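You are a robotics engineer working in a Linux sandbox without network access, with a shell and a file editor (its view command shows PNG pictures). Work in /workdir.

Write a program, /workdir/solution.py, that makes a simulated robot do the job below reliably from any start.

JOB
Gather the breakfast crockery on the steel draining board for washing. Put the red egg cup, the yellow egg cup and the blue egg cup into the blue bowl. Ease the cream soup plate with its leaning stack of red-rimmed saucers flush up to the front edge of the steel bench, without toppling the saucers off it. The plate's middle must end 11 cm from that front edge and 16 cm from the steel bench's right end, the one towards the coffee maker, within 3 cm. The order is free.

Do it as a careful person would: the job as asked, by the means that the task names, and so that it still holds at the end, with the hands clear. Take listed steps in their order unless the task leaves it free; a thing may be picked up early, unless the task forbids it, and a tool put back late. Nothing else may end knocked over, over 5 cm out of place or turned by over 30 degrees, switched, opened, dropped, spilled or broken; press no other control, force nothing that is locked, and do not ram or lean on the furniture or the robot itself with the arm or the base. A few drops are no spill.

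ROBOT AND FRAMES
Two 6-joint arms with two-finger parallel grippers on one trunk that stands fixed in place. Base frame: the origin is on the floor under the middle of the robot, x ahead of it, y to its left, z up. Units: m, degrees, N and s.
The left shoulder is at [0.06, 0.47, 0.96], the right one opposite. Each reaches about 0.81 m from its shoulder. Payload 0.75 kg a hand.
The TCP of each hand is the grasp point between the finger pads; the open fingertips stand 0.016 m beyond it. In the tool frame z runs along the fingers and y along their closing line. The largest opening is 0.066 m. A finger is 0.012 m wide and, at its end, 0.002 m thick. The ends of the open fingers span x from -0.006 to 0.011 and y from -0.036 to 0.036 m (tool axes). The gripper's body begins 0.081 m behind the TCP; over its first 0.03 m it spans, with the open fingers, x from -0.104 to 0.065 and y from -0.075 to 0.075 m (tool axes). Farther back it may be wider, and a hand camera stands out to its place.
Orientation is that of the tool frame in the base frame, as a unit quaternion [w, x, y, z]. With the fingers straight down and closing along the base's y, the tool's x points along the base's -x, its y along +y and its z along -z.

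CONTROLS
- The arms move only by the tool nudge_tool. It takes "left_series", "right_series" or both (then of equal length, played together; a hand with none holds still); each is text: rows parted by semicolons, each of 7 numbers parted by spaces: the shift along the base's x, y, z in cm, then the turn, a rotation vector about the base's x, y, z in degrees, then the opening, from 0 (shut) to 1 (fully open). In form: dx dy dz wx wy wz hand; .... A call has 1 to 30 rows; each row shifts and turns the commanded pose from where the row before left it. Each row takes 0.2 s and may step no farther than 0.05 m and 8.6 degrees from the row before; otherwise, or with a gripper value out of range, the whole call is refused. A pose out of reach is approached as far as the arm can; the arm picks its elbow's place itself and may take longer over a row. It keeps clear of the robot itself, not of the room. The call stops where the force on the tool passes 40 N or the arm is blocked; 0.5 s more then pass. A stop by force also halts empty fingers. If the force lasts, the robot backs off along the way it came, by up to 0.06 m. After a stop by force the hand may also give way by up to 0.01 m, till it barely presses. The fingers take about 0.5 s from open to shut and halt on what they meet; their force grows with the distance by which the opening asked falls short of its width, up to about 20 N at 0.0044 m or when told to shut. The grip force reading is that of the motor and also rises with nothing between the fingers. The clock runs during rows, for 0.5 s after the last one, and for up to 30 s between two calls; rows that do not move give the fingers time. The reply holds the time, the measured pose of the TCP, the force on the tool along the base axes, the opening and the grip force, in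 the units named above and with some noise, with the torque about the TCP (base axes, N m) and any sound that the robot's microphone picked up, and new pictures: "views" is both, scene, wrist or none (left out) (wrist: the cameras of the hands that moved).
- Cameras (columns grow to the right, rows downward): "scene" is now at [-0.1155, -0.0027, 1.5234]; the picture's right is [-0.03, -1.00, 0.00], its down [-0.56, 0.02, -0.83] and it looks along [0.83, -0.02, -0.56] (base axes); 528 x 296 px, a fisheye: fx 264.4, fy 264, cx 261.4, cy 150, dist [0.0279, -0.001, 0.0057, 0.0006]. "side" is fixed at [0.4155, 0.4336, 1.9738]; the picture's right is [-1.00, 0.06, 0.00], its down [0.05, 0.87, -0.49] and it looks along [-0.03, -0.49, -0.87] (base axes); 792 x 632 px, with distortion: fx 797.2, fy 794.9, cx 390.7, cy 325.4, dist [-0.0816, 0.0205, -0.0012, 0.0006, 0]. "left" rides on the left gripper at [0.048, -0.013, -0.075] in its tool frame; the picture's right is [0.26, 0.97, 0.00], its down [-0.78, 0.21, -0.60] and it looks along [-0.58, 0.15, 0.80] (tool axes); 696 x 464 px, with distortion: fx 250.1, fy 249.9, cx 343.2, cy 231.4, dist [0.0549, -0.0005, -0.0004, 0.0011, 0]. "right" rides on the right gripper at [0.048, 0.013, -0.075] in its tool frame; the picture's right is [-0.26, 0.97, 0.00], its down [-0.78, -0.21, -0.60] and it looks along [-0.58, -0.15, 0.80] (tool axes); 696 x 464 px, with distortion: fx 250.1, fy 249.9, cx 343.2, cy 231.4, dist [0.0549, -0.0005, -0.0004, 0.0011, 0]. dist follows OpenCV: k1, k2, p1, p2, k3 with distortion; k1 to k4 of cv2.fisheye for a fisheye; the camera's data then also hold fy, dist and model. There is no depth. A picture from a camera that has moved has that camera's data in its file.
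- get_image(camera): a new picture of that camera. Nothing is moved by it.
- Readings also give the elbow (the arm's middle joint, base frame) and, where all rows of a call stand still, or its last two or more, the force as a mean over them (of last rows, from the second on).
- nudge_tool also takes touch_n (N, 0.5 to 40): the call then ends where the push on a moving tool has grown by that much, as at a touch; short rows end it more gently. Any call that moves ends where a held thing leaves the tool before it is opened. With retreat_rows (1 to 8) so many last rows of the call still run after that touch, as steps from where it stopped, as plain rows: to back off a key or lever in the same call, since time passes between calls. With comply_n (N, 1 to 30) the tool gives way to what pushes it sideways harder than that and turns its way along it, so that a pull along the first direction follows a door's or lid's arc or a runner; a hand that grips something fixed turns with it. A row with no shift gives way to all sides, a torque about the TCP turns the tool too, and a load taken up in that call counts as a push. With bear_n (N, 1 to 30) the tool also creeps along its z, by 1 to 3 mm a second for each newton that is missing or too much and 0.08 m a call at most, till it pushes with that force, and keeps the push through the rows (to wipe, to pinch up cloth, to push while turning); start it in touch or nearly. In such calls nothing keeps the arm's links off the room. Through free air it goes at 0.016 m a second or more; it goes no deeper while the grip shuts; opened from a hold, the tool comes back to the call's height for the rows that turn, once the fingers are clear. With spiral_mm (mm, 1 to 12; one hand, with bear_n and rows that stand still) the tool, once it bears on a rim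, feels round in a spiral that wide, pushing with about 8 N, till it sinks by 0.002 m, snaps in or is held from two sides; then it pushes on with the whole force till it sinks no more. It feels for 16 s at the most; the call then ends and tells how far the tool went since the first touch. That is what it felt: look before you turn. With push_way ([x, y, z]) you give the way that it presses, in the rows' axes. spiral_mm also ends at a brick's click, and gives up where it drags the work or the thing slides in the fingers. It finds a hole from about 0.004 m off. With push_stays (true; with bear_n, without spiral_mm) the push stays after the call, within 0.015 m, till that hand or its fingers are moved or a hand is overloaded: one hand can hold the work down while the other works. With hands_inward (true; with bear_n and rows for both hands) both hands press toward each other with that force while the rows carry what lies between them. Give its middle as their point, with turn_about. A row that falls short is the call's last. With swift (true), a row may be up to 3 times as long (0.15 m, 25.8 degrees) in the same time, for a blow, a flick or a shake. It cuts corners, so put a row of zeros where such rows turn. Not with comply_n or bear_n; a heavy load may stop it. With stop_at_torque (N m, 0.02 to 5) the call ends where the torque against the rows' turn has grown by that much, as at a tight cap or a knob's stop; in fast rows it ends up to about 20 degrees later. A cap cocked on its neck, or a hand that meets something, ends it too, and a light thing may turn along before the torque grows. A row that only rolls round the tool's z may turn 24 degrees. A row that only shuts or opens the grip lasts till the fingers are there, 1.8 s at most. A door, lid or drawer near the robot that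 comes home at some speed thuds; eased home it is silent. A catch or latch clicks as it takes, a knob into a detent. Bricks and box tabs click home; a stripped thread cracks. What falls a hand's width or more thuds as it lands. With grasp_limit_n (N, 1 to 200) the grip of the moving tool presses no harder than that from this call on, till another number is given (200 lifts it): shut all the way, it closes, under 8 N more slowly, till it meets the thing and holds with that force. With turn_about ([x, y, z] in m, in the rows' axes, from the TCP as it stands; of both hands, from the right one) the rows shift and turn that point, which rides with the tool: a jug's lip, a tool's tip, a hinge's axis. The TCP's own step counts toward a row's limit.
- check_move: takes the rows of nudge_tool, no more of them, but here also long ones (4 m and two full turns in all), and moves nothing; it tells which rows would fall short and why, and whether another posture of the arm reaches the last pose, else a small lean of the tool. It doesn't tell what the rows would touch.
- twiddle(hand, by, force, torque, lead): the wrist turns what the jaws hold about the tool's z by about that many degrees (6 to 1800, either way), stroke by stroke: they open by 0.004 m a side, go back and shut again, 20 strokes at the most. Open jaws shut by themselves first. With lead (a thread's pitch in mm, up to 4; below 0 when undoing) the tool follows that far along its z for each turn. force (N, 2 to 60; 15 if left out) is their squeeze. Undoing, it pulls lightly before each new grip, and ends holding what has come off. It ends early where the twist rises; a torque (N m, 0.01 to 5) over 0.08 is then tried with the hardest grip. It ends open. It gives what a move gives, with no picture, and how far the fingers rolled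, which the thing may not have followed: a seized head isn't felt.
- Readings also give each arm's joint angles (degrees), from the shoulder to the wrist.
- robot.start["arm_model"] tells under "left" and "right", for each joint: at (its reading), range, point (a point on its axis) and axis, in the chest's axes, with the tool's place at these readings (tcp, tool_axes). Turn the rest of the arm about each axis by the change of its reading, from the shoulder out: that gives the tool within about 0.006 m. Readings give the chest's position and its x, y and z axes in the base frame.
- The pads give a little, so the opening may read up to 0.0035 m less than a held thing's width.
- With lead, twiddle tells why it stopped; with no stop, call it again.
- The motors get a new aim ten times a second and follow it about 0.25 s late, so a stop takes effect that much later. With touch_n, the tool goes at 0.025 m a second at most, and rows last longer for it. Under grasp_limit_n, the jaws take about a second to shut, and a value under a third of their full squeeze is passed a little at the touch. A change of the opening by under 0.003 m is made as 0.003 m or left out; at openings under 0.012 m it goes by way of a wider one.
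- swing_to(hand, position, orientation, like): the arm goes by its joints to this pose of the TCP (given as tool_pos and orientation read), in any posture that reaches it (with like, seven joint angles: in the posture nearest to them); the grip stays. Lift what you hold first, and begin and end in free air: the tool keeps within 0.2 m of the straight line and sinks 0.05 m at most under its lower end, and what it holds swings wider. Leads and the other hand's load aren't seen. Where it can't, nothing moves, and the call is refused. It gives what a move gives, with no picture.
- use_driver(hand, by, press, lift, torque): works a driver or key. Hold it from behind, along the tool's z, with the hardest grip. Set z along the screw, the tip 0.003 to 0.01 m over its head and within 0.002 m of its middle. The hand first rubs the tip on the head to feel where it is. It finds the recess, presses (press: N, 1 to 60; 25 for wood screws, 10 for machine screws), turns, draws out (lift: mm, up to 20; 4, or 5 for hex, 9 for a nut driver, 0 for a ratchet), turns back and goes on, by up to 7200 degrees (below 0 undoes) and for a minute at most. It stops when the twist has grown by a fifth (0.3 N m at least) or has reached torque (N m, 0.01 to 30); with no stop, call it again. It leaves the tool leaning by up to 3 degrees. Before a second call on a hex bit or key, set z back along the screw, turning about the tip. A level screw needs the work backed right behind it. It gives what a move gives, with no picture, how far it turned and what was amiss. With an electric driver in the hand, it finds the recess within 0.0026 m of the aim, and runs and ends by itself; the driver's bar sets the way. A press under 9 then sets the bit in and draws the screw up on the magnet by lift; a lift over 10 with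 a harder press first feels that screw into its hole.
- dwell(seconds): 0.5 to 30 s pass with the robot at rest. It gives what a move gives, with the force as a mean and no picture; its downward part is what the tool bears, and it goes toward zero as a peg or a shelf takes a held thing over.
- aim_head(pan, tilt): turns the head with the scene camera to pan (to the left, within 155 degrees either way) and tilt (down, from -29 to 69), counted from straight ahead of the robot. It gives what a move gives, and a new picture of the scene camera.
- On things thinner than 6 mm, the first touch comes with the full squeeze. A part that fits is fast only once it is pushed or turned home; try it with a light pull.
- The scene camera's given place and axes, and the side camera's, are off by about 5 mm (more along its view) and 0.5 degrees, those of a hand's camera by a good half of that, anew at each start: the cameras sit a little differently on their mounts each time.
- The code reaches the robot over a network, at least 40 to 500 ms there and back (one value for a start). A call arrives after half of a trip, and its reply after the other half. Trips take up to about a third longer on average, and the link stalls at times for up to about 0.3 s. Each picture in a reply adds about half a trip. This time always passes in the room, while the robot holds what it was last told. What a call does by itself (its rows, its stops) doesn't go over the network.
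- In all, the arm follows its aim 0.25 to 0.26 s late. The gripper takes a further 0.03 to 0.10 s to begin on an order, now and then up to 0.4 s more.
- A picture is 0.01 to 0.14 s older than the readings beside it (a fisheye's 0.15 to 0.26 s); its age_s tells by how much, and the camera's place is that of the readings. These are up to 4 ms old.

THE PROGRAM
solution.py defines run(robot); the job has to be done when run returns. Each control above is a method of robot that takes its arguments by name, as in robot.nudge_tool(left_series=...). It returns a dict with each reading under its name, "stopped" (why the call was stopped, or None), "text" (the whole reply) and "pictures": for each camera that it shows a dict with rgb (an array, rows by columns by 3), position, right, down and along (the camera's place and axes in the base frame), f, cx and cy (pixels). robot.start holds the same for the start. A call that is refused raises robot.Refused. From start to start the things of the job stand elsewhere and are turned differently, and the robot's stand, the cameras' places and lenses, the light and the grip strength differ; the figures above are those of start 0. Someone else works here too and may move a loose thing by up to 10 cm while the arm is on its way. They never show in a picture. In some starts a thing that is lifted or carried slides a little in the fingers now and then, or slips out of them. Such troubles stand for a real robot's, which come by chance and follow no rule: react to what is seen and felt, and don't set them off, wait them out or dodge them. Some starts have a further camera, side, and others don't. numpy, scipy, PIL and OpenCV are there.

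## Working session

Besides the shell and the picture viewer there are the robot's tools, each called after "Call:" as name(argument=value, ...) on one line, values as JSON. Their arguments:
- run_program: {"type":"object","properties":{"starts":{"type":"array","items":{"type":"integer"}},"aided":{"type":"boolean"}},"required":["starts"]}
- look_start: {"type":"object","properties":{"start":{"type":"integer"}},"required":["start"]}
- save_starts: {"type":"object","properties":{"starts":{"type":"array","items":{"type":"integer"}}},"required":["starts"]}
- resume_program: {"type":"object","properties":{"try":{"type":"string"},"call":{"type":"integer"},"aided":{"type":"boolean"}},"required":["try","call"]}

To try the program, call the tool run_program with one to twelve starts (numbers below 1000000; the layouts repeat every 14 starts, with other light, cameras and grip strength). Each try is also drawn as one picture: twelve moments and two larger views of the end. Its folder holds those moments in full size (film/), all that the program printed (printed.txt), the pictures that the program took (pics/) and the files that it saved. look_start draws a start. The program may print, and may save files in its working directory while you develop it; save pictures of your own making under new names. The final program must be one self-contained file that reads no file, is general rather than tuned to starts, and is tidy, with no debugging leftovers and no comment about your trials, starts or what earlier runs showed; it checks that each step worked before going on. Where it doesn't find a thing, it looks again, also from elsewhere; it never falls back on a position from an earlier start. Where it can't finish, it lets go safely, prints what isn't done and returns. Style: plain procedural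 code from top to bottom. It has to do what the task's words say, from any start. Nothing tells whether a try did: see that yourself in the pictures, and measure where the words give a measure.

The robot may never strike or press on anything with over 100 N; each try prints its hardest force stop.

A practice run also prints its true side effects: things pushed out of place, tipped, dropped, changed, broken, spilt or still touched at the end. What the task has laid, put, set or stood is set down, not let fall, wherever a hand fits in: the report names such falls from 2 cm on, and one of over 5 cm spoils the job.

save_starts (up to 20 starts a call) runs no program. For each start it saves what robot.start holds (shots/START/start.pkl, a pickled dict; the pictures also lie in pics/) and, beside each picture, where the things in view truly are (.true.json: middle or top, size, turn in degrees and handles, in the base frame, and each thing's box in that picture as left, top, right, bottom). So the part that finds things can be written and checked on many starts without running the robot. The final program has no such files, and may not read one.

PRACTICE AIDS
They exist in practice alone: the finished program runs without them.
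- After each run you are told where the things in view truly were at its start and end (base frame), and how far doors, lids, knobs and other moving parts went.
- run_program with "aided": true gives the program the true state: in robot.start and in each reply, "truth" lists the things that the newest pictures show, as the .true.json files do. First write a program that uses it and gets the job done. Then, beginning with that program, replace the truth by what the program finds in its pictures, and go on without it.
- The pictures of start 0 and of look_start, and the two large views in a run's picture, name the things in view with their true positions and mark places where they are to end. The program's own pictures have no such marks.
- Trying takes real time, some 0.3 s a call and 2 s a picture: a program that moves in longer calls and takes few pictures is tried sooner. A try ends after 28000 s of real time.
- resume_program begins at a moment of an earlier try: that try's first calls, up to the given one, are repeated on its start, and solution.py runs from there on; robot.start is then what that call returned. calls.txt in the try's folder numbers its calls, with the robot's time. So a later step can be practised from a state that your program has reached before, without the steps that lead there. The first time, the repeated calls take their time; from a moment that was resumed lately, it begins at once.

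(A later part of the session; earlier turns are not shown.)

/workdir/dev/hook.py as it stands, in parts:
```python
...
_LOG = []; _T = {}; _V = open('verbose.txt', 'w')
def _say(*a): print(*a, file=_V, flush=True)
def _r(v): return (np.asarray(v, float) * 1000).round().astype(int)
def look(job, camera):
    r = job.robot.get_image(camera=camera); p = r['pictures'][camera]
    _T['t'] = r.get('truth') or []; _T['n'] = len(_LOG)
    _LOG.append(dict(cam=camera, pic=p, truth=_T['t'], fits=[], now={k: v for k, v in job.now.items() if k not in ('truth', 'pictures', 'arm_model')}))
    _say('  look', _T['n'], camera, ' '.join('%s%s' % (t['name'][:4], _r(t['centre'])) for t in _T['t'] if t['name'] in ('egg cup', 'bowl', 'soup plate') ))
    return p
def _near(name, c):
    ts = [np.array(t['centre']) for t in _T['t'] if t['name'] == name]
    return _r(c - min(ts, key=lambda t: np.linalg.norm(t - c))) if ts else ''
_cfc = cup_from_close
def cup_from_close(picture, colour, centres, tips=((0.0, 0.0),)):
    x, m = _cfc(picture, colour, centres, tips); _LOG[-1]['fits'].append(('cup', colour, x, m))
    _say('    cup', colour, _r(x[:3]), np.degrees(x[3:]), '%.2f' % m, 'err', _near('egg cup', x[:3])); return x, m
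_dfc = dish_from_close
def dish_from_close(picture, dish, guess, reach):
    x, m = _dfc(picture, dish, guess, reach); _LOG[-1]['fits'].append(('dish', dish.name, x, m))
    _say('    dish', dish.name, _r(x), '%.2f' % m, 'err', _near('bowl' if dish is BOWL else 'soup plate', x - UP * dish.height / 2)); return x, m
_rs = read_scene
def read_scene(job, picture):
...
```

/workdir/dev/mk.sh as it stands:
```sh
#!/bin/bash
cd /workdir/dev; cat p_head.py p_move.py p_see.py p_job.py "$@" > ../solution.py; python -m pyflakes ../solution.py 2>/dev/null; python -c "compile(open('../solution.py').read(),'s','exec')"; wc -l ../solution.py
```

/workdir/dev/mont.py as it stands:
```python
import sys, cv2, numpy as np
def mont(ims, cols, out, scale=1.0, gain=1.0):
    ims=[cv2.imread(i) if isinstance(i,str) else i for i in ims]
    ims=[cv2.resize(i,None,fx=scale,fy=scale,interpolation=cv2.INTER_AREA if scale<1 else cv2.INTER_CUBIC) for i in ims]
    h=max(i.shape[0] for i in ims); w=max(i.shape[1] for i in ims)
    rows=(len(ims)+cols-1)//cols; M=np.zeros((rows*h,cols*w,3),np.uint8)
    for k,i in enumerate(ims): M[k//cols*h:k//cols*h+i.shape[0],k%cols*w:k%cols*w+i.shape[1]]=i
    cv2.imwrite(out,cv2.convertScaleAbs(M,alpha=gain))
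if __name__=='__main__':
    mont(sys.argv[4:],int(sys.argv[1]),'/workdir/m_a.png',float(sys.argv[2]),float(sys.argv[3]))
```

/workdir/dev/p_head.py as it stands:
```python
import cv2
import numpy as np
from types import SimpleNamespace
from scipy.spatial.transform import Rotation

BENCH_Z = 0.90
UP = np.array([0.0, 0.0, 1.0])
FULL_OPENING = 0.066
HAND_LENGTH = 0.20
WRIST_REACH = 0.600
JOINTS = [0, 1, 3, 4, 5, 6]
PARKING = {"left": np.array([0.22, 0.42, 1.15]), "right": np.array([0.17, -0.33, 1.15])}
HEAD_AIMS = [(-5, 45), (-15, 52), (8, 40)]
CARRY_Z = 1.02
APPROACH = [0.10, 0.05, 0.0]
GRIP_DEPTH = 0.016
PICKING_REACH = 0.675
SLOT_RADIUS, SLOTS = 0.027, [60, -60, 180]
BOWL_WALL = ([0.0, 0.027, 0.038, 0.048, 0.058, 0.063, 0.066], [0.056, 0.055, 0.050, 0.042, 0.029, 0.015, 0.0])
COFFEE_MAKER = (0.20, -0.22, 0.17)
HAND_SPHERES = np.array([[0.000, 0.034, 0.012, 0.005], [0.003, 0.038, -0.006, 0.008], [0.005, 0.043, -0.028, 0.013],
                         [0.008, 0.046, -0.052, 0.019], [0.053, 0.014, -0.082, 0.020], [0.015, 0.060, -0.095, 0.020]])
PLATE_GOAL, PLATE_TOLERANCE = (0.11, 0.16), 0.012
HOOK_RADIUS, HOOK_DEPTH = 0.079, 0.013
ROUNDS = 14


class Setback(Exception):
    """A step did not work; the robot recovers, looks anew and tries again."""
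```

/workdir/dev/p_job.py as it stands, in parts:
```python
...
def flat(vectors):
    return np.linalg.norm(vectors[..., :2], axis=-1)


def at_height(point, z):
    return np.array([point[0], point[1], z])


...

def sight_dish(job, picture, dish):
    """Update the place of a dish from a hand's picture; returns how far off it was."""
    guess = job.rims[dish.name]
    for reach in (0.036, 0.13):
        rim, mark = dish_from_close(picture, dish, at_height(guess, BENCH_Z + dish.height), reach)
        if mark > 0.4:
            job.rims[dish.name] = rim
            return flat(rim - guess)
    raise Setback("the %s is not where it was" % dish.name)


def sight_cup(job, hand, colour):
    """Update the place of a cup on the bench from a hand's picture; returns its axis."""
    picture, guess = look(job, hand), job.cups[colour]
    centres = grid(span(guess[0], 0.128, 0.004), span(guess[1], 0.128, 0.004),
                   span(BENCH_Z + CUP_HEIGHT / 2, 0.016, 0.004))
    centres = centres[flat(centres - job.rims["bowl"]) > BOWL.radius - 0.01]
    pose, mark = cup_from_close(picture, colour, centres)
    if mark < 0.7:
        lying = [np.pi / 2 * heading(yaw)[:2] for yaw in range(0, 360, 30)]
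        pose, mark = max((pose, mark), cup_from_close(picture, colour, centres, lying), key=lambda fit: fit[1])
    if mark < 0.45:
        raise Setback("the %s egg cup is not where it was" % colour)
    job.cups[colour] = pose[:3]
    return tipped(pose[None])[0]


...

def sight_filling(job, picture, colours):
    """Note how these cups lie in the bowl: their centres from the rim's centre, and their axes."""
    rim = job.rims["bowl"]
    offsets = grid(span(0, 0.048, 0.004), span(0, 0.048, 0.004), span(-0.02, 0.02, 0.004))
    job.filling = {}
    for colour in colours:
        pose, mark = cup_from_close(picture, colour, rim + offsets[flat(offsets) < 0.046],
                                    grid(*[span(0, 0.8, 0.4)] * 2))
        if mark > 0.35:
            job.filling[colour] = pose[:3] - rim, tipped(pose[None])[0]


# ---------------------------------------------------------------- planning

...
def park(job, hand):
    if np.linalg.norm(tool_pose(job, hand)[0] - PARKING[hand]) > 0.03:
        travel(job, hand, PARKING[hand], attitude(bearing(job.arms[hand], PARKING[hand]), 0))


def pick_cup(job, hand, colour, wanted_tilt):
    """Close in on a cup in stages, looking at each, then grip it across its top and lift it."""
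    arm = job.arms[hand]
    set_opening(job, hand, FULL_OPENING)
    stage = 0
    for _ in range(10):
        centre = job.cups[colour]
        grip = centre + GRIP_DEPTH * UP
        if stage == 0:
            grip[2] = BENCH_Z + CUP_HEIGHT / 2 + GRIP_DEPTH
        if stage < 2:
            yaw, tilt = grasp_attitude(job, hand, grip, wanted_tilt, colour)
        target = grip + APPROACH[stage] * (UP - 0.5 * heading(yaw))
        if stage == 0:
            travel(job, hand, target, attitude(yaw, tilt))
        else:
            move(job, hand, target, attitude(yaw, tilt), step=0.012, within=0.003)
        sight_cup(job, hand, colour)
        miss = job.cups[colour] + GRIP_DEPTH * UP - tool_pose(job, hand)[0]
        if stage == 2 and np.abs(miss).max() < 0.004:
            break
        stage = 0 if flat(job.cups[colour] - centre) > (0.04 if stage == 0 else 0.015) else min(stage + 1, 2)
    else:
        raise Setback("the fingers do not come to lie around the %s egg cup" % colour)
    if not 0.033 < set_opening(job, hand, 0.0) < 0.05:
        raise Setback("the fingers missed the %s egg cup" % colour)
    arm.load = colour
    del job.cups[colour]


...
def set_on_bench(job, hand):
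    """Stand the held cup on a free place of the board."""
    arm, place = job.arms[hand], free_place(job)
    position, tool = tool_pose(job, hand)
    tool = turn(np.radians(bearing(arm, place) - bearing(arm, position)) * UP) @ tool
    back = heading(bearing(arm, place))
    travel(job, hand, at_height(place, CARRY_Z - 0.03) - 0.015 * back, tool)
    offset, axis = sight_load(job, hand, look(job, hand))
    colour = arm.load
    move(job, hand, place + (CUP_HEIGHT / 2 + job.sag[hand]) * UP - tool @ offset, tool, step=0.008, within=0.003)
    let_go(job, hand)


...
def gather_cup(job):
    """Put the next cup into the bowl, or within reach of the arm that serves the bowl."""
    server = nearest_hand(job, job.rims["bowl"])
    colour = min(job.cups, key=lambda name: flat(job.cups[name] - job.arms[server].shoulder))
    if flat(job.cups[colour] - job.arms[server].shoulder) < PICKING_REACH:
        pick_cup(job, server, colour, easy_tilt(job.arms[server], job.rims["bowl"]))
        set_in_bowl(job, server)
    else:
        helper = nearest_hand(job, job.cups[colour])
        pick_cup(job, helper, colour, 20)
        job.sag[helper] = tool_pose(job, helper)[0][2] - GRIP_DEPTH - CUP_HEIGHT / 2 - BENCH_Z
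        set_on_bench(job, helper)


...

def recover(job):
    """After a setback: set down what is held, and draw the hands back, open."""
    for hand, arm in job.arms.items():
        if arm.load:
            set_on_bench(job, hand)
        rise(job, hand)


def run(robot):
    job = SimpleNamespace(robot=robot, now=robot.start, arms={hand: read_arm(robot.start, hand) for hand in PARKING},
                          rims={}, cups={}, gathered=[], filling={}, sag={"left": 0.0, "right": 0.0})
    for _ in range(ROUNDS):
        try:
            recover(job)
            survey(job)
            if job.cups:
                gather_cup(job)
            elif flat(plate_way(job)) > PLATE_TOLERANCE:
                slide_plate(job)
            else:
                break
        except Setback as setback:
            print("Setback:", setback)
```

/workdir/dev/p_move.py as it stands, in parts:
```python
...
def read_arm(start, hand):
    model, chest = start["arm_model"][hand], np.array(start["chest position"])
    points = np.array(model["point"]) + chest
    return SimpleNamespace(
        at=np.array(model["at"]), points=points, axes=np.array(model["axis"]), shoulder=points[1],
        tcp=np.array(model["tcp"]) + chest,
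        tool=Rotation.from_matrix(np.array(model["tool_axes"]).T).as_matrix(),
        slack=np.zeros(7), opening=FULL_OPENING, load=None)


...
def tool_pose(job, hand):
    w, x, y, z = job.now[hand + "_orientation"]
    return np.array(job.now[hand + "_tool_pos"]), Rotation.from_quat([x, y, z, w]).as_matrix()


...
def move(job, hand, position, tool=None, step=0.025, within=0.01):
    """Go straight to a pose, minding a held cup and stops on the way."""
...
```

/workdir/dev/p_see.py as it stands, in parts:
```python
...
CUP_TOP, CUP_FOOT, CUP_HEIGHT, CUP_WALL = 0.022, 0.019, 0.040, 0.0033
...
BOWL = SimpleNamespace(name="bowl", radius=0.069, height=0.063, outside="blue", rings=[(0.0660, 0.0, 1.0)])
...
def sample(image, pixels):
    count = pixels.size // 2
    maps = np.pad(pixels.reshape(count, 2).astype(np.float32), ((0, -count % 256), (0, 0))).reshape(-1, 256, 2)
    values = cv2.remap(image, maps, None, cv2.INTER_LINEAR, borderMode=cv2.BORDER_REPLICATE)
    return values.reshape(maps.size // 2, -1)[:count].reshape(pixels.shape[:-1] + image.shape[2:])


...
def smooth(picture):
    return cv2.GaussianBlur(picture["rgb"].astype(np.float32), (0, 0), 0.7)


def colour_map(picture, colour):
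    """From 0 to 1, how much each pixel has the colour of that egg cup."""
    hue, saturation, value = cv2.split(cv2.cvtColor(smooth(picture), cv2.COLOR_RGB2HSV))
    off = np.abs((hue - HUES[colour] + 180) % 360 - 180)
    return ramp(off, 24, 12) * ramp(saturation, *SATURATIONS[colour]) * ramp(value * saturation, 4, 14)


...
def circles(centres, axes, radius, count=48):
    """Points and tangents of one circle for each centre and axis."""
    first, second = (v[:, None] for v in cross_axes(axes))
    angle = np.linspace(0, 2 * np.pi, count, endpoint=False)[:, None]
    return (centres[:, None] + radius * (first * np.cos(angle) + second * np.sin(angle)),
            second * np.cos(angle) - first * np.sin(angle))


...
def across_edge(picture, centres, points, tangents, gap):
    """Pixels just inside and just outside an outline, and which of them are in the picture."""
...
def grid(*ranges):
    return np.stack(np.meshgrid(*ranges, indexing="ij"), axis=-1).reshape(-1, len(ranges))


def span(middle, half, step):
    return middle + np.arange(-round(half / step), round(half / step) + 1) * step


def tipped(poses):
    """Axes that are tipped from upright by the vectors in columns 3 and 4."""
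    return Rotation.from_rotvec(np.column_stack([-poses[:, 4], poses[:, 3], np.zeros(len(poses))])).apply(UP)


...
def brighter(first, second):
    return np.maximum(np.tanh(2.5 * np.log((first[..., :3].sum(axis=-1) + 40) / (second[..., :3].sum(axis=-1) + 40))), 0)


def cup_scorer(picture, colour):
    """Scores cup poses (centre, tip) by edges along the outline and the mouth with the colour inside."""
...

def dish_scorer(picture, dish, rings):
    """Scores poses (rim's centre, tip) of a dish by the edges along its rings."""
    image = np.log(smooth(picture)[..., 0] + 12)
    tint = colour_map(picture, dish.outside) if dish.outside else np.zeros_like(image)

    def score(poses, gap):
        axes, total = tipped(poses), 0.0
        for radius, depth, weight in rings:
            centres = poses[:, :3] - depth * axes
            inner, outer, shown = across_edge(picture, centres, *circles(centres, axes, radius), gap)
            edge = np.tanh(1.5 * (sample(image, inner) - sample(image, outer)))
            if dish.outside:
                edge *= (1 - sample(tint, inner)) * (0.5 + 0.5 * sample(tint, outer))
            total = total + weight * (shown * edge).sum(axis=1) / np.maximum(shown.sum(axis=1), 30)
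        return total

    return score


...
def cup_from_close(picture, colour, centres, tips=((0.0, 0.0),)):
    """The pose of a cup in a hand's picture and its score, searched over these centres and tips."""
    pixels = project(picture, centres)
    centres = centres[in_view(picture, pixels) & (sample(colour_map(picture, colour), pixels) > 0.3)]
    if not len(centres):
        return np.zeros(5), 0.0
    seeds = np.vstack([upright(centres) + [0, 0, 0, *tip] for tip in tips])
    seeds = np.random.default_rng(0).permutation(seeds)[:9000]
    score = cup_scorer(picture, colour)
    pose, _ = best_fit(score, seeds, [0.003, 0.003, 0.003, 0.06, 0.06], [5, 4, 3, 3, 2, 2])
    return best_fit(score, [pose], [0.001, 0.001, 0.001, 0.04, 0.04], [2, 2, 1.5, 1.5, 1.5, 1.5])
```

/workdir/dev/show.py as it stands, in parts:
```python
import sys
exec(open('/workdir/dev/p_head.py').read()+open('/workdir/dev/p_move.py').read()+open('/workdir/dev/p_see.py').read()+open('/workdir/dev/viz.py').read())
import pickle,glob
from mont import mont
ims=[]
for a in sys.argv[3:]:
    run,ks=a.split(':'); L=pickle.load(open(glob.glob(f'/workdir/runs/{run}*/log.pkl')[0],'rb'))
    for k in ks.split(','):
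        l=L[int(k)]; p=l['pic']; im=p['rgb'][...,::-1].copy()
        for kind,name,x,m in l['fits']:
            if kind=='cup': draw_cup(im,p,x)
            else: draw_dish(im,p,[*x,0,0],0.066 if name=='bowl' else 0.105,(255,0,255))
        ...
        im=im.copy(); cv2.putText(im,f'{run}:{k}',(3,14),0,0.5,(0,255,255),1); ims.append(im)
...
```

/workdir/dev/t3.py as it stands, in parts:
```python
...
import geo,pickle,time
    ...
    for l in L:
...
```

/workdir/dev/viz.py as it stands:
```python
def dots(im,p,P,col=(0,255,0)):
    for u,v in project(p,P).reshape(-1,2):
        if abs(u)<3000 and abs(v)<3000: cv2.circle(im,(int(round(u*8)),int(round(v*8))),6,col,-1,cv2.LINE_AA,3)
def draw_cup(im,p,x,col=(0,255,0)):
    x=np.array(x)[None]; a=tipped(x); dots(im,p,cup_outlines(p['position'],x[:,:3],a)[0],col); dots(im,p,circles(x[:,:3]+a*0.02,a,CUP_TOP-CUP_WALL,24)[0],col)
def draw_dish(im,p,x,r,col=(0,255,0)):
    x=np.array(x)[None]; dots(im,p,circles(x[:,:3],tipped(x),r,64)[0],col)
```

View /workdir/m_a.png

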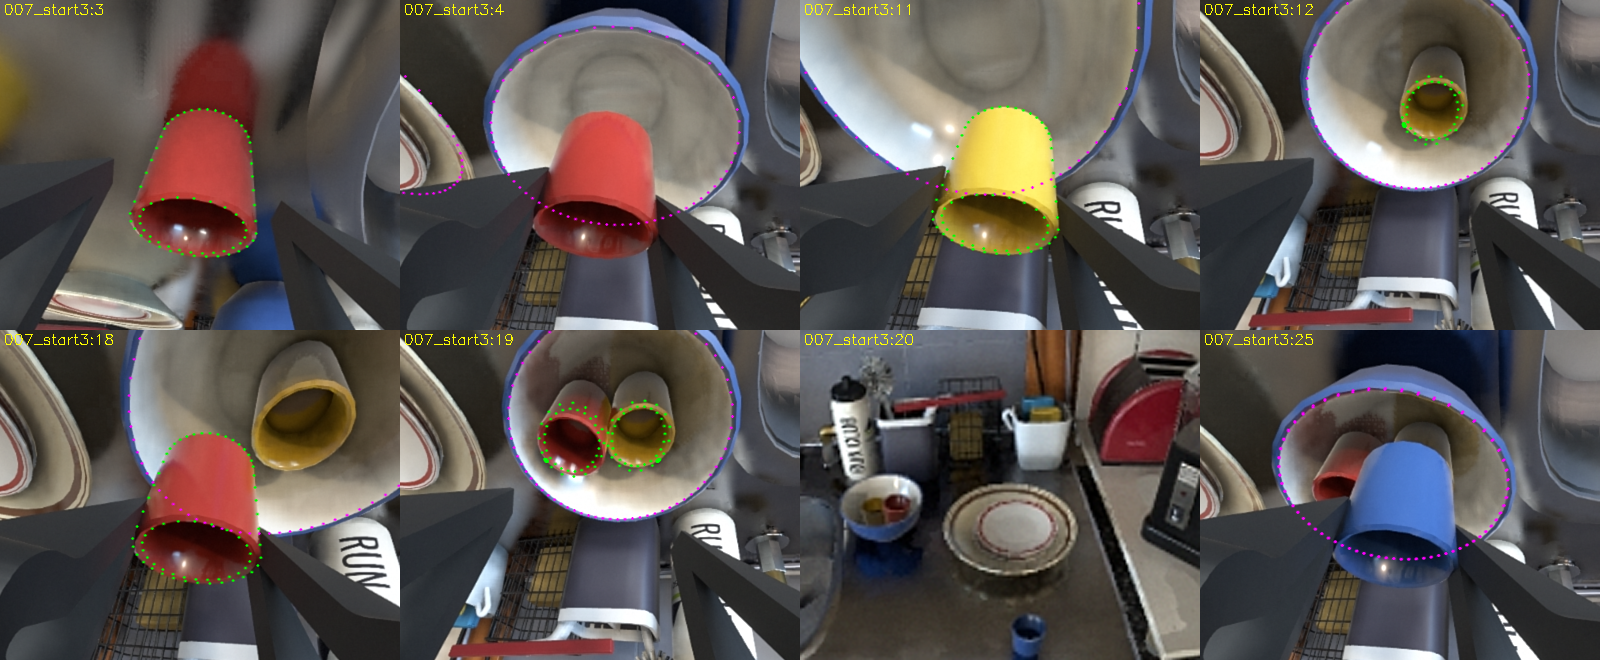

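```bash
cd /workdir/dev; python - <<'E'
s=open('p_see.py').read()
s=s.replace("(0.5 + 0.5 * sample(tint, outer))","(0.3 + 0.7 * sample(tint, outer))")
s=s.replace('''def dish_scorer(''','''def mouth_scorer(picture, colour):
    """Scores poses (centre, tip) of a cup's mouth alone, preferring a level one."""
    image = np.dstack([smooth(picture), colour_map(picture, colour)])

    def score(poses, gap):
        mouths, axes = poses[:, :3], tipped(poses)
        inner, outer, shown = across_edge(picture, mouths, *circles(mouths, axes, CUP_TOP, 32), gap)
        inner, outer = sample(image, inner), sample(image, outer)
        rim = shown * inner[..., 3] * (1 - outer[..., 3])
        inner, outer, shown = across_edge(picture, mouths, *circles(mouths, axes, CUP_TOP - CUP_WALL, 32), gap)
        inner, outer = sample(image, inner), sample(image, outer)
        lip = shown * outer[..., 3] * brighter(outer, inner)
        return (rim + lip).mean(axis=1) - 0.15 * (poses[:, 3:] ** 2).sum(axis=1)

    return score


def dish_scorer(''')
s=s.replace("def cup_from_close(picture, colour, centres, tips=((0.0, 0.0),)):","def cup_from_close(picture, colour, centres, tips=((0.0, 0.0),), scorer=cup_scorer):").replace("    score = cup_scorer(picture, colour)\n    pose, _","    score = scorer(picture, colour)\n    pose, _")
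open('p_see.py','w').write(s)
s=open('p_job.py').read()
a=s.index('def sight_dish'); b=s.index('def sight_cup')
s=s[:a]+'''def sight_dish(job, picture, dish):
    """Update the place of a dish from a hand's picture; returns how far off it was."""
    guess = job.rims[dish.name]
    fits = [dish_from_close(picture, dish, at_height(guess, BENCH_Z + dish.height), reach) for reach in (0.036, 0.13)]
    rim, mark = max(fits, key=lambda fit: fit[1])
    if mark < 0.2:
        raise Setback("the %s is not where it was" % dish.name)
    job.rims[dish.name] = rim
    return flat(rim - guess)


'''+s[b:]
a=s.index('def sight_filling'); b=s.index('# ---------------------------------------------------------------- planning')
s=s[:a]+'''def sight_filling(job, picture, colours):
    """Note how these cups stand in the bowl: their centres from the rim's centre, and their axes."""
    rim = job.rims["bowl"]
    offsets = grid(span(0, 0.052, 0.004), span(0, 0.052, 0.004), span(0.004, 0.028, 0.004))
    for colour in colours:
        pose, mark = cup_from_close(picture, colour, rim + offsets[flat(offsets) < 0.052], scorer=mouth_scorer)
        if mark > 0.5:
            axis = tipped(pose[None])[0]
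            job.filling[colour] = pose[:3] - CUP_HEIGHT / 2 * axis - rim, axis


'''+s[b:]
s=s.replace('''        job.sag[helper] = tool_pose(job, helper)[0][2] - GRIP_DEPTH - CUP_HEIGHT / 2 - BENCH_Z
''','')
s=s.replace('''    arm.load = colour
    del job.cups[colour]''','''    arm.load, arm.level = colour, job.cups.pop(colour)[2]''')
s=s.replace('''    colour = arm.load
    move(job, hand, place + (CUP_HEIGHT / 2 + job.sag[hand]) * UP - tool @ offset, tool''','''    move(job, hand, at_height(place, arm.level) - tool @ offset, tool''')
s=s.replace(', sag={"left": 0.0, "right": 0.0}','')
s+='''    recover(job)
    for hand in PARKING:
        park(job, hand)
'''
open('p_job.py','w').write(s)
s=open('p_move.py').read()
s=s.replace("load=None)","load=None, level=None)")
open('p_move.py','w').write(s)
s=open('hook.py').read()
s=s.replace('''def cup_from_close(picture, colour, centres, tips=((0.0, 0.0),)):
    x, m = _cfc(picture, colour, centres, tips); _LOG[-1]['fits'].append(('cup', colour, x, m))
    _say('    cup', colour, _r(x[:3]), np.degrees(x[3:]), '%.2f' % m, 'err', _near('egg cup', x[:3])); return x, m''','''def cup_from_close(picture, colour, centres, tips=((0.0, 0.0),), scorer=cup_scorer):
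    x, m = _cfc(picture, colour, centres, tips, scorer); y = x.copy()
    if scorer is not cup_scorer: y[:3] -= 0.02 * tipped(x[None])[0]
    _LOG[-1]['fits'].append(('cup', colour, y, m))
    _say('    cup', colour, _r(y[:3]), np.degrees(x[3:]), '%.2f' % m, 'err', _near('egg cup', y[:3])); return x, m''')
s=s.replace('''    x, m = _dfc(picture, dish, guess, reach); _LOG''','''    x, m = _dfc(picture, dish, guess, reach)
    if reach > 0.1 and m < _LOG[-1]['fits'][-1][3] + 0.03: return x, m
    _LOG''')
s+="ROUNDS = 8\n"
open('hook.py','w').write(s)
E
cat > t9.py <<'E'
exec(open('p_head.py').read()+open('p_move.py').read()+open('p_see.py').read())
import pickle
np.set_printoptions(precision=0,suppress=True,linewidth=160)
L=pickle.load(open('../runs/007_start3/log.pkl','rb'))
for k,cols in((12,['yellow']),(19,['yellow','red']),(18,['yellow'])):
    l=L[k]; rim=l['fits'][0][2]; offsets = grid(span(0, 0.052, 0.004), span(0, 0.052, 0.004), span(0.004, 0.028, 0.004))
    for c in cols:
        x,m=cup_from_close(l['pic'],c,rim+offsets,scorer=mouth_scorer); a=tipped(x[None])[0]; print(k,c,(x[:3]-0.02*a)*1000,np.degrees(x[3:]),m,[t['centre'] for t in l['truth'] if t['name']=='egg cup'])
for k in(4,10,11,25): print(dish_from_close(L[k]['pic'],BOWL,np.array([.55,.1,.963]),.036)[1],dish_from_close(L[k]['pic'],BOWL,np.array([.48,-.03,.963]),.036)[1])
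print([t for t in L[19]['truth'] if t['name']=='egg cup'])
E
python t9.py; ./mk.sh hook.py
```

```text
12 yellow [561. 125. 931.] [-1. -3.] 1.2024519442588357 [[0.296, -0.1, 0.92], [0.38, 0.039, 0.92], [0.565, 0.117, 0.924]]
19 yellow [562. 126. 929.] [-2.  1.] 1.1855545722474248 [[0.296, -0.1, 0.92], [0.548, 0.081, 0.94], [0.562, 0.12, 0.925]]
19 red [544.  89. 944.] [-1. -4.] 1.2367950637983194 [[0.296, -0.1, 0.92], [0.548, 0.081, 0.94], [0.562, 0.12, 0.925]]
18 yellow [566. 123. 929.] [-1. -5.] 1.187505690921184 [[0.296, -0.1, 0.92], [0.548, 0.078, 1.002], [0.565, 0.117, 0.924]]
0.39280398686726886 0.17927521069844563
0.41955840587615967 0.15771986643473307
0.5167520584598664 0.18187316258748373
0.28338690598805744 0.19095935821533203
[{'name': 'egg cup', 'centre': [0.296, -0.1, 0.92], 'size': [0.046, 0.046, 0.04], 'yaw': -81.0, 'tilt': 0, 'foot_top_z': [0.9, 0.94]}, {'name': 'egg cup', 'centre': [0.548, 0.081, 0.94], 'size': [0.046, 0.046, 0.04], 'yaw': -147.0, 'tilt': 4, 'foot_top_z': [0.918, 0.962]}, {'name': 'egg cup', 'centre': [0.562, 0.12, 0.925], 'size': [0.046, 0.046, 0.04], 'yaw': 87.0, 'tilt': 2, 'foot_top_z': [0.904, 0.946]}]
865 ../solution.py
```

```bash
cd /workdir/dev; sed -i 's/CUP_TOP, CUP_FOOT, CUP_HEIGHT, CUP_WALL = .*/CUP_TOP, CUP_FOOT, CUP_HEIGHT, CUP_WALL = 0.0225, 0.0195, 0.040, 0.0034/' p_see.py; python t3.py | head -18 | grep -v '^[bp]'; sed -i 's/^BOWL_WALL = .*/BOWL_WALL = ([0.0, 0.033, 0.046, 0.057, 0.063, 0.066], [0.057, 0.057, 0.043, 0.029, 0.015, 0.0])/' p_head.py
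python - <<'E'
s=open('hook.py').read()
s=s.replace("'%s%s' % (t['name'][:4], _r(t['centre']))","'%s%s%s' % (t['name'][:3], _r(t['centre']), '/%d' % t['tilt'] if t.get('tilt') else '')")
open('hook.py','w').write(s)
E
./mk.sh hook.py
```

```text
005_start3 red [-1.   6.3  2.2] [-1.6  0. ] 0.90 0.3s
005_start3 red [0.1 6.1 2.1] [-0.9 -0.2] 0.93 0.3s
005_start3 yellow [1.3 6.5 1.3] [-0.4 -0.6] 0.99 0.2s
005_start3 yellow [2.3 6.3 1.7] [-0.3 -0.1] 1.00 0.2s
005_start3 blue [-9.4 -3.7  2. ] [ 0.6 -2.1] 0.80 0.2s
005_start3 blue [-8.9 -4.2  2.6] [ 0.1 -0.5] 0.74 0.3s
005_start4 red [-4.2 -3.6  4. ] [-1.4  1.8] 0.92 0.3s
005_start4 red [-4.  -2.8  2.7] [-0.9  2. ] 0.90 0.3s
005_start4 yellow [-4.7 -3.6  2.4] [0.2 1.9] 0.86 0.2s
005_start4 yellow [-5.  -2.4  1.5] [-0.5  2.3] 0.96 0.3s
005_start4 blue [0.8 4.3 5.9] [-2.3 -0.4] 0.95 0.3s
005_start4 blue [-0.6  4.1  4.9] [-2.7 -0.6] 0.89 0.3s
865 ../solution.py
```

Call:
run_program(starts=[0], aided=true)

```text
start 0: the program ran to its end; ended at 310 s after 205 calls; force stops 0; side effects: none; picture: runs/008_start0/film.png
truly, at the start (base frame, m): egg cup middle [0.399, -0.258, 0.92], turned -163.0 degrees; bowl middle [0.56, 0.074, 0.932], turned 163.0 degrees; egg cup middle [0.41, 0.062, 0.92], turned 26.0 degrees; egg cup middle [0.445, -0.05, 0.92], turned -105.0 degrees; soup plate middle [0.6, -0.15, 0.92], turned -90.0 degrees; steel draining board top [0.55, -0.08, 0.9], turned -90.0 degrees; coffee maker switch middle [0.524, -0.386, 1.01], turned to -0.0 degrees (shut 0.0, open 24.0); saucer middle [0.605, -0.161, 0.925], turned -90.0 degrees; saucer middle [0.6, -0.156, 0.916], turned -90.0 degrees; small jar middle [0.43, -0.378, 0.851], turned -90.0 degrees
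truly, at the end (base frame, m): egg cup middle [0.527, 0.083, 0.943], turned -123.0 degrees; bowl middle [0.554, 0.072, 0.932], turned 161.0 degrees; egg cup middle [0.568, 0.085, 0.928], turned 46.0 degrees; egg cup middle [0.553, 0.047, 0.94], turned -93.0 degrees; soup plate middle [0.437, -0.146, 0.92], turned -83.0 degrees; steel draining board top [0.55, -0.08, 0.9], turned -90.0 degrees; filter holder middle [0.444, -0.571, 1.15], turned -116.0 degrees; coffee maker water arm with the filter lid middle [0.465, -0.55, 1.228], turned to 0.0 degrees (shut 0.0, open 75.0); coffee maker switch middle [0.524, -0.386, 1.01], turned to -0.0 degrees (shut 0.0, open 24.0); coffee jug middle [0.446, -0.578, 1.024], turned -104.0 degrees; saucer middle [0.438, -0.152, 0.925], turned -97.0 degrees; saucer middle [0.433, -0.151, 0.916], turned -84.0 degrees; small jar middle [0.43, -0.378, 0.851], turned -90.0 degrees; coffee maker middle [0.504, -0.505, 1.076], turned -136.0 degrees; dishwasher power button middle [0.346, -0.383, 0.757], slid to -0.0 (shut 0.0, open 0.004)
truly, parts that move: coffee maker switch turns from 0 (shut) to 24 (open) degrees: -0 at the start, -0 to -0 on the way, -0 at the end; coffee maker water arm with the filter lid turns from 0 (shut) to 75 (open) degrees: 0 at the start, 0 to 0 on the way, 0 at the end; dishwasher power button slides from 0 (shut) to 4 (open) mm: -0 at the start, -0 to -0 on the way, -0 at the end; dishwasher start button slides from 0 (shut) to 4 (open) mm: -0 at the start, -0 to -0 on the way, -0 at the end; pull-out bread board slides from 0 (shut) to 320 (open) mm: 0 at the start, 0 to 0 on the way, 0 at the end; top sink bench drawer slides from 0 (shut) to 380 (open) mm: 0 at the start, 0 to 0 on the way, 0 at the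 end; second sink bench drawer slides from 0 (shut) to 380 (open) mm: 0 at the start, 0 to 0 on the way, 0 at the end; third sink bench drawer slides from 0 (shut) to 380 (open) mm: 0 at the start, 0 to 0 on the way, 0 at the end
Setback: the plate has been moved
Setback: the plate has been moved
Setback: the plate has been moved
```

```bash
cd /workdir/runs/008_start0; grep -v 'to \[ 220  420\|to \[ 170 -330' verbose.txt | awk '/^pick_cup/{p=0; print} /^set_|^slide/{p=1} p' | cut -c1-140 | sed 's/  */ /g' | head -150
```

```text
pick_cup left red 35
set_in_bowl left
 l t23 to [ 395 74 1020] tilt35 err [ 4 0 -3] F9 w41.2 
 l t25 to [ 553 90 1030] tilt35 err [ 1 -2 -4] F27 w41.2 
 look 4 left egg[ 399 -258 920] bow[560 74 932] egg[ 553 90 1005] egg[445 -50 920] sou[ 600 -150 920]
 dish bowl [560 70 968] 0.51 err [ 0 -4 4]
 cup red [ 552 90 1010] [-0. 4.] 0.62 err [-1 0 5]
 l t28 to [ 580 84 1020] tilt35 err [ 0 -1 -6] F31 w41.2 
 l t28 to [ 580 84 1020] tilt35 err [ 1 -1 8] F3 w41.2 
 l t29 to [ 580 84 1020] tilt35 err [ 1 1 -5] F32 w41.2 
 l t30 to [ 580 84 1020] tilt35 err [ 1 0 -1] F9 w41.2 
 look 5 left egg[ 399 -258 920] bow[560 74 932] egg[579 87 998] egg[445 -50 920] sou[ 600 -150 920]
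 dish bowl [559 71 968] 0.52 err [-1 -3 5]
 cup red [ 579 86 1004] [-1. 4.] 0.62 err [ 0 -1 6]
 l t34 to [591 78 962] tilt35 err [-2 2 -1] F8 w41.2 
let_go left
 l t37 to [ 574 90 1020] tilt35 err [ 2 1 -2] F8 w53.1 
 l t38 to [ 553 90 1050] tilt35 err [ 2 -1 6] F29 w53.1 
 look 6 left egg[ 399 -258 920] bow[561 74 932] egg[570 85 924] egg[445 -50 920] sou[ 600 -150 920]
 dish bowl [562 69 968] 0.82 err [ 1 -5 5]
 cup red [573 76 927] [-4. 4.] 1.25 err [ 3 -9 3]
 look 7 scene egg[ 399 -258 920] bow[561 74 932] egg[570 85 924] egg[445 -50 920] sou[ 600 -150 920]
 scene True [ 352 -310] {'plate': [615, -156], 'bowl': [576, 72], 'yellow': [457, -54], 'blue': [410, -266]} ['red']
pick_cup left yellow 35
set_in_bowl left
 l t66 to [ 431 -33 1020] tilt35 err [ 3 -3 0] F9 w43.5 
 l t68 to [ 552 90 1030] tilt35 err [0 0 4] F28 w43.5 
 look 12 left egg[ 399 -258 920] bow[561 74 932] egg[570 85 924] egg[ 554 92 1011] sou[ 600 -150 920]
 dish bowl [561 70 968] 0.55 err [ 0 -4 4]
 cup yellow [ 553 91 1016] [-1. 4.] 0.83 err [-1 -1 5]
 l t71 to [ 551 45 1020] tilt35 err [ 0 1 -2] F31 w43.2 
 look 13 left egg[ 399 -258 920] bow[561 74 932] egg[570 85 924] egg[553 48 996]/1 sou[ 600 -150 920]
 dish bowl [561 71 965] 0.57 err [ 0 -3 1]
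 cup yellow [ 552 47 1001] [-1. 4.] 0.76 err [-1 -1 5]
 l t74 to [556 40 968] tilt35 err [0 2 2] F10 w43.5 
let_go left
 l t78 to [ 544 53 1020] tilt35 err [ 2 -2 -1] F10 w55.2 
 l t79 to [ 552 90 1050] tilt35 err [ 0 -3 7] F21 w55.2 
 look 14 left egg[ 399 -258 920] bow[560 72 932] egg[570 84 925]/2 egg[557 45 943]/7 sou[ 600 -150 920]
 dish bowl [560 67 969] 0.79 err [ 0 -5 5]
 cup red [574 78 925] [-3. -3.] 1.14 err [ 4 -6 0]
 cup yellow [553 46 950] [ 9. -4.] 1.07 err [-4 1 7]
 look 15 scene egg[ 399 -258 920] bow[560 72 932] egg[570 84 925]/2 egg[557 45 943]/7 sou[ 600 -150 920]
 scene True [ 348 -308] {'plate': [614, -156], 'bowl': [576, 70], 'blue': [410, -266]} ['red', 'yellow']
pick_cup right blue 20
set_on_bench right
 r t106 to [ 376 -270 1020] tilt20 err [ 1 1 -3] F11 w41.2 
 r t109 to [409 -10 990] tilt20 err [ 0 -3 -9] F24 w41.2 
 look 20 right egg[407 -10 968]/1 bow[560 72 932] egg[570 84 925]/2 egg[557 45 943]/7 sou[ 600 -150 920]
 cup blue [405 -8 965] [ 3. -2.] 0.70 err [-2 2 -3]
 r t112 to [421 -3 933] tilt20 err [0 1 0] F7 w40.9 
let_go right
 r t116 to [ 405 -23 1020] tilt20 err [3 2 1] F8 w52.9 
 look 21 scene egg[418 -1 920] bow[560 72 932] egg[570 84 925]/2 egg[557 45 943]/7 sou[ 600 -150 920]
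 scene True [ 347 -308] {'plate': [615, -157], 'bowl': [574, 70], 'blue': [430, -3]} ['red', 'yellow']
pick_cup left blue 35
set_in_bowl left
 l t141 to [ 404 15 1020] tilt35 err [ 3 -3 0] F9 w42.8 
 l t143 to [ 551 88 1030] tilt35 err [ 2 -2 2] F27 w42.8 
 look 26 left egg[ 554 88 1013]/1 bow[560 72 932] egg[570 84 925]/2 egg[557 45 943]/7 sou[ 600 -150 920]
 dish bowl [561 68 968] 0.52 err [ 1 -4 4]
 cup blue [ 553 87 1018] [-1. 4.] 0.74 err [-1 -1 5]
 l t145 to [ 524 88 1020] tilt35 err [ 4 -1 4] F27 w42.8 
 l t146 to [ 524 88 1020] tilt35 err [-1 0 1] F26 w42.8 
 look 27 left egg[ 524 90 1001] bow[560 72 932] egg[570 84 925]/2 egg[557 45 943]/7 sou[ 600 -150 920]
 dish bowl [560 69 968] 0.30 err [ 0 -3 4]
 cup blue [ 523 89 1007] [-1. 3.] 0.73 err [-1 -1 6]
 l t149 to [530 84 971] tilt35 err [-2 2 0] F9 w42.8 
let_go left
 l t152 to [ 517 96 1020] tilt35 err [ 0 0 -3] F9 w54.7 
 l t154 to [ 551 88 1050] tilt35 err [-1 0 -4] F26 w54.7 
 look 28 left egg[527 83 943]/10 bow[554 72 932] egg[568 85 928]/14 egg[553 47 940]/8 sou[ 600 -150 920]
 dish bowl [555 67 968] 0.78 err [ 1 -5 5]
 cup red [576 73 925] [12. 14.] 0.83 err [ 8 -12 -3]
 cup yellow [550 45 951] [9. 3.] 0.99 err [-3 -2 11]
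 cup blue [527 77 950] [ 3. 13.] 0.73 err [ 0 -6 7]
 look 29 scene egg[527 83 943]/10 bow[554 72 932] egg[568 85 928]/14 egg[553 47 940]/8 sou[ 600 -150 920]
 scene False [ 347 -308] {'plate': [615, -156], 'bowl': [571, 71]} ['yellow', 'blue']
 look 30 scene egg[527 83 943]/10 bow[554 72 932] egg[568 85 928]/14 egg[553 47 940]/8 sou[ 600 -150 920]
 scene False [ 352 -314] {'plate': [613, -157], 'bowl': [571, 71]} ['yellow', 'blue']
 look 31 scene egg[527 83 943]/10 bow[554 72 932] egg[568 85 928]/14 egg[553 47 940]/8 sou[ 600 -150 920]
 scene False [ 347 -307] {'plate': [613, -155], 'bowl': [571, 71]} ['yellow', 'blue']
slide_plate
 r t174 to [ 509 -168 1030] tilt15 err [ 0 0 -12] F26 w66.0 
 r t175 to [ 509 -168 1030] tilt15 err [ 3 0 -7] F9 w66.0 
 look 32 right egg[527 83 943]/10 bow[554 72 932] egg[568 85 928]/14 egg[553 47 940]/8 sou[ 600 -150 920]
 dish plate [ 598 -149 933] 1.31 err [-2 1 -7]
 r t180 to [ 515 -147 971] tilt15 err [-1 -2 -4] F8 w0.0 
 r t181 to [ 515 -147 971] tilt15 err [ 0 -1 -4] F2 w0.0 
 r t182 to [ 515 -147 971] tilt15 err [0 0 2] F17 w0.0 
 look 33 right egg[527 83 943]/10 bow[554 72 932] egg[568 85 928]/14 egg[553 47 940]/8 sou[ 600 -150 920]
 dish plate [ 598 -153 932] 0.86 err [-2 -3 -8]
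 r t185 to [ 516 -151 934] tilt15 err [ 0 -1 4] F17 w0.0 
 r t186 to [ 516 -151 934] tilt15 err [1 0 5] F21 w0.0 
 r t187 to [ 516 -151 934] tilt15 err [-2 1 -2] F21 w0.0 
 look 34 right egg[527 83 943]/10 bow[554 72 932] egg[568 85 928]/14 egg[553 47 940]/8 sou[ 583 -158 944]/30
 dish plate [ 583 -162 930] 0.35 err [ 0 -4 -34]
 !! the plate has been moved
 r t190 to [ 493 -165 1020] tilt14 err [ 1 0 -13] F9 w0.0 
 r t191 to [ 493 -165 1020] tilt14 err [-1 1 1] F8 w0.0 
 look 35 scene egg[527 83 943]/10 bow[554 72 932] egg[568 85 928]/14 egg[553 47 940]/8 sou[ 587 -150 920]
 scene False [ 347 -309] {'plate': [621, -158], 'bowl': [569, 70]} ['yellow', 'blue']
 look 36 scene egg[527 83 943]/10 bow[554 72 932] egg[568 85 928]/14 egg[553 47 940]/8 sou[ 587 -150 920]
 scene False [ 347 -310] {'plate': [622, -159], 'bowl': [569, 69]} ['yellow', 'blue']
 look 37 scene egg[527 83 943]/10 bow[554 72 932] egg[568 85 928]/14 egg[553 47 940]/8 sou[ 587 -150 920]
 scene False [ 347 -307] {'plate': [599, -155], 'bowl': [569, 69]} ['yellow', 'blue']
slide_plate
 r t208 to [ 496 -168 1030] tilt15 err [ -2 0 -10] F21 w65.8 
 r t209 to [ 496 -168 1030] tilt15 err [ 2 1 -4] F5 w65.8 
 look 38 right egg[527 83 943]/10 bow[554 72 932] egg[568 85 928]/14 egg[553 47 940]/8 sou[ 587 -150 920]
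 dish plate [ 585 -149 933] 1.31 err [-2 1 -7]
 r t215 to [ 502 -147 970] tilt15 err [-2 0 -8] F8 w0.0 
 r t216 to [ 502 -147 970] tilt15 err [-2 0 -6] F10 w0.0 
 r t217 to [ 502 -147 970] tilt15 err [ 1 0 -1] F11 w0.0 
 look 39 right egg[527 83 943]/10 bow[554 72 932] egg[568 85 928]/14 egg[553 47 940]/8 sou[ 587 -150 920]
 dish plate [ 586 -154 932] 0.85 err [-1 -4 -8]
 r t220 to [ 503 -151 934] tilt15 err [ 7 -5 9] F18 w0.0 
 r t221 to [ 503 -151 934] tilt15 err [ 5 -4 6] F15 w0.0 
 r t222 to [ 503 -151 934] tilt15 err [2 0 4] F17 w0.0 
 r t223 to [ 503 -151 934] tilt15 err [-2 2 0] F21 w0.0 
 look 40 right egg[527 83 943]/10 bow[554 72 932] egg[568 85 928]/14 egg[553 47 940]/8 sou[ 560 -148 943]/28
 dish plate [ 559 -157 935] 0.32 err [ -1 -9 -28]
 !! the plate has been moved
 r t226 to [ 481 -165 1020] tilt15 err [ -8 4 -20] F9 w0.0 
 r t227 to [ 481 -165 1020] tilt15 err [-2 2 0] F6 w0.0 
 look 41 scene egg[527 83 943]/10 bow[554 72 932] egg[568 85 928]/14 egg[553 47 940]/8 sou[ 563 -150 920]
 scene False [ 347 -308] {'plate': [575, -155], 'bowl': [569, 70]} ['yellow', 'blue']
 look 42 scene egg[527 83 943]/10 bow[554 72 932] egg[568 85 928]/14 egg[553 47 940]/8 sou[ 563 -150 920]
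 scene False [ 351 -313] {'plate': [575, -157], 'bowl': [569, 70]} ['yellow', 'blue']
 look 43 scene egg[527 83 943]/10 bow[554 72 932] egg[568 85 928]/14 egg[553 47 940]/8 sou[ 563 -150 920]
 scene False [ 347 -306] {'plate': [574, -154], 'bowl': [569, 70]} ['yellow', 'blue']
slide_plate
 r t244 to [ 471 -166 1030] tilt15 err [ -2 0 -10] F17 w66.0 
 r t245 to [ 471 -166 1030] tilt15 err [ 3 1 -1] F9 w66.0 
 look 44 right egg[527 83 943]/10 bow[554 72 932] egg[568 85 928]/14 egg[553 47 940]/8 sou[ 563 -150 920]
 dish plate [ 559 -149 933] 1.35 err [-4 1 -7]
 r t251 to [ 477 -146 970] tilt15 err [ 0 -2 -2] F8 w0.0 
 look 45 right egg[527 83 943]/10 bow[554 72 932] egg[568 85 928]/14 egg[553 47 940]/8 sou[ 563 -150 920]
 dish plate [ 561 -153 932] 0.86 err [-2 -3 -8]
 r t254 to [ 479 -151 934] tilt15 err [0 0 5] F17 w0.0 
 r t255 to [ 479 -151 934] tilt15 err [-1 0 3] F18 w0.0 
 look 46 right egg[527 83 943]/10 bow[554 72 932] egg[568 85 928]/14 egg[553 47 940]/8 sou[ 552 -147 938]/22
 dish plate [ 543 -165 943] 0.32 err [ -9 -18 -15]
 !! the plate has been moved
 r t258 to [ 458 -165 1020] tilt15 err [ 0 -1 -12] F9 w0.0 
 r t259 to [ 458 -165 1020] tilt15 err [0 0 0] F9 w0.0 
 look 47 scene egg[527 83 943]/10 bow[554 72 932] egg[568 85 928]/14 egg[553 47 940]/8 sou[ 554 -146 920]
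 scene False [ 347 -308] {'plate': [567, -152], 'bowl': [570, 71]} ['yellow', 'blue']
 look 48 scene egg[527 83 943]/10 bow[554 72 932] egg[568 85 928]/14 egg[553 47 940]/8 sou[ 554 -146 920]
 scene False [ 352 -313] {'plate': [567, -153], 'bowl': [569, 69]} ['yellow', 'blue']
```

```bash
cd /workdir/runs/008_start0; tail -42 verbose.txt | sed 's/egg\[[^]]*\]\(\/[0-9]*\)\?//g;s/bow\[[^]]*\]//;s/  */ /g' | cut -c1-130; cd ../../dev; python show.py 4 1 008_start0:28,29,33,34,52,53,54,55; python -c "
import pickle
L=pickle.load(open('../runs/008_start0/log.pkl','rb'))
for k in (33,34,53): print([t for t in L[k]['truth'] if t['name'] in('soup plate','saucer')])"
```

```text
 look 46 right sou[ 552 -147 938]/22
 dish plate [ 543 -165 943] 0.32 err [ -9 -18 -15]
 !! the plate has been moved
 r t258 to [ 458 -165 1020] tilt15 err [ 0 -1 -12] F9 w0.0 
 r t259 to [ 458 -165 1020] tilt15 err [0 0 0] F9 w0.0 
 r t263 to [ 170 -330 1150] tilt0 err [ 2 1 10] F7 w0.0 
 r t264 to [ 170 -330 1150] tilt0 err [-1 -1 6] F14 w0.0 
 look 47 scene sou[ 554 -146 920]
 scene False [ 347 -308] {'plate': [567, -152], 'bowl': [570, 71]} ['yellow', 'blue']
 look 48 scene sou[ 554 -146 920]
 scene False [ 352 -313] {'plate': [567, -153], 'bowl': [569, 69]} ['yellow', 'blue']
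 look 49 scene sou[ 554 -146 920]
 scene False [ 347 -306] {'plate': [565, -150], 'bowl': [569, 69]} ['yellow', 'blue']
slide_plate
 r t276 to [ 462 -165 1030] tilt15 err [ -1 -1 -10] F18 w66.0 
 r t277 to [ 462 -165 1030] tilt15 err [ 1 1 -6] F8 w66.0 
 look 50 right sou[ 554 -146 920]
 dish plate [ 551 -145 933] 1.34 err [-3 1 -7]
 r t283 to [ 468 -145 970] tilt15 err [-2 -1 -1] F8 w0.0 
 look 51 right sou[ 554 -146 920]
 dish plate [ 552 -150 932] 0.82 err [-2 -4 -8]
 r t286 to [ 470 -149 934] tilt15 err [1 0 8] F16 w0.0 
 r t287 to [ 470 -149 934] tilt15 err [-3 2 -4] F10 w0.0 
 r t288 to [ 470 -149 934] tilt15 err [-4 2 -6] F10 w0.0 
 r t289 to [ 470 -149 934] tilt15 err [0 0 4] F3 w0.0 
 look 52 right sou[ 549 -143 929]/10
 dish plate [ 547 -149 940] 0.51 err [-2 -6 -9]
 r t292 to [ 430 -144 942] tilt15 err [ 8 -8 3] F22 w0.0 
 r t294 to [ 430 -144 942] tilt15 err [-2 0 -3] F15 w0.0 
 look 53 right sou[ 500 -144 920]
 dish plate [ 500 -149 932] 0.73 err [ 0 -5 -8]
 r t297 to [ 388 -139 935] tilt15 err [0 1 4] F20 w0.0 
 look 54 right sou[ 460 -144 920]
 dish plate [ 459 -150 932] 0.73 err [-1 -6 -8]
 r t300 to [ 374 -129 934] tilt15 err [-1 1 2] F11 w0.0 
 look 55 right sou[ 437 -146 920]
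 dish plate [ 435 -151 931] 0.69 err [-2 -5 -9]
 r t303 to [ 378 -128 966] tilt15 err [ -7 3 -10] F9 w0.0 
 r t304 to [ 378 -128 966] tilt15 err [0 0 1] F9 w0.0 
 r t306 to [ 367 -140 1020] tilt15 err [2 2 1] F8 w0.0 
 r t309 to [ 170 -330 1150] tilt0 err [ 2 3 13] F9 w0.0 
 r t310 to [ 170 -330 1150] tilt0 err [-2 0 5] F14 w0.0 
[{'name': 'soup plate', 'centre': [0.6, -0.15, 0.92], 'size': [0.194, 0.194, 0.04], 'yaw': -90.0, 'tilt': 0, 'foot_top_z': [0.9, 0.94]}, {'name': 'saucer', 'centre': [0.6, -0.156, 0.916], 'size': [0.122, 0.122, 0.015], 'yaw': -90.0, 'tilt': 0, 'foot_top_z': [0.909, 0.924]}, {'name': 'saucer', 'centre': [0.605, -0.161, 0.925], 'size': [0.122, 0.122, 0.015], 'yaw': -90.0, 'tilt': 2, 'foot_top_z': [0.914, 0.935]}]
[{'name': 'soup plate', 'centre': [0.583, -0.158, 0.944], 'size': [0.194, 0.194, 0.04], 'yaw': -94.0, 'tilt': 30, 'foot_top_z': [0.868, 1.02]}, {'name': 'saucer', 'centre': [0.573, -0.169, 0.945], 'size': [0.122, 0.122, 0.015], 'yaw': -97.0, 'tilt': 31, 'foot_top_z': [0.902, 0.987]}, {'name': 'saucer', 'centre': [0.58, -0.164, 0.938], 'size': [0.122, 0.122, 0.015], 'yaw': -94.0, 'tilt': 29, 'foot_top_z': [0.895, 0.981]}]
[{'name': 'soup plate', 'centre': [0.5, -0.144, 0.92], 'size': [0.194, 0.194, 0.04], 'yaw': -68.0, 'tilt': 0, 'foot_top_z': [0.9, 0.94]}, {'name': 'saucer', 'centre': [0.494, -0.149, 0.916], 'size': [0.122, 0.122, 0.015], 'yaw': -68.0, 'tilt': 0, 'foot_top_z': [0.909, 0.924]}, {'name': 'saucer', 'centre': [0.499, -0.148, 0.925], 'size': [0.122, 0.122, 0.015], 'yaw': -80.0, 'tilt': 2, 'foot_top_z': [0.915, 0.934]}]
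```

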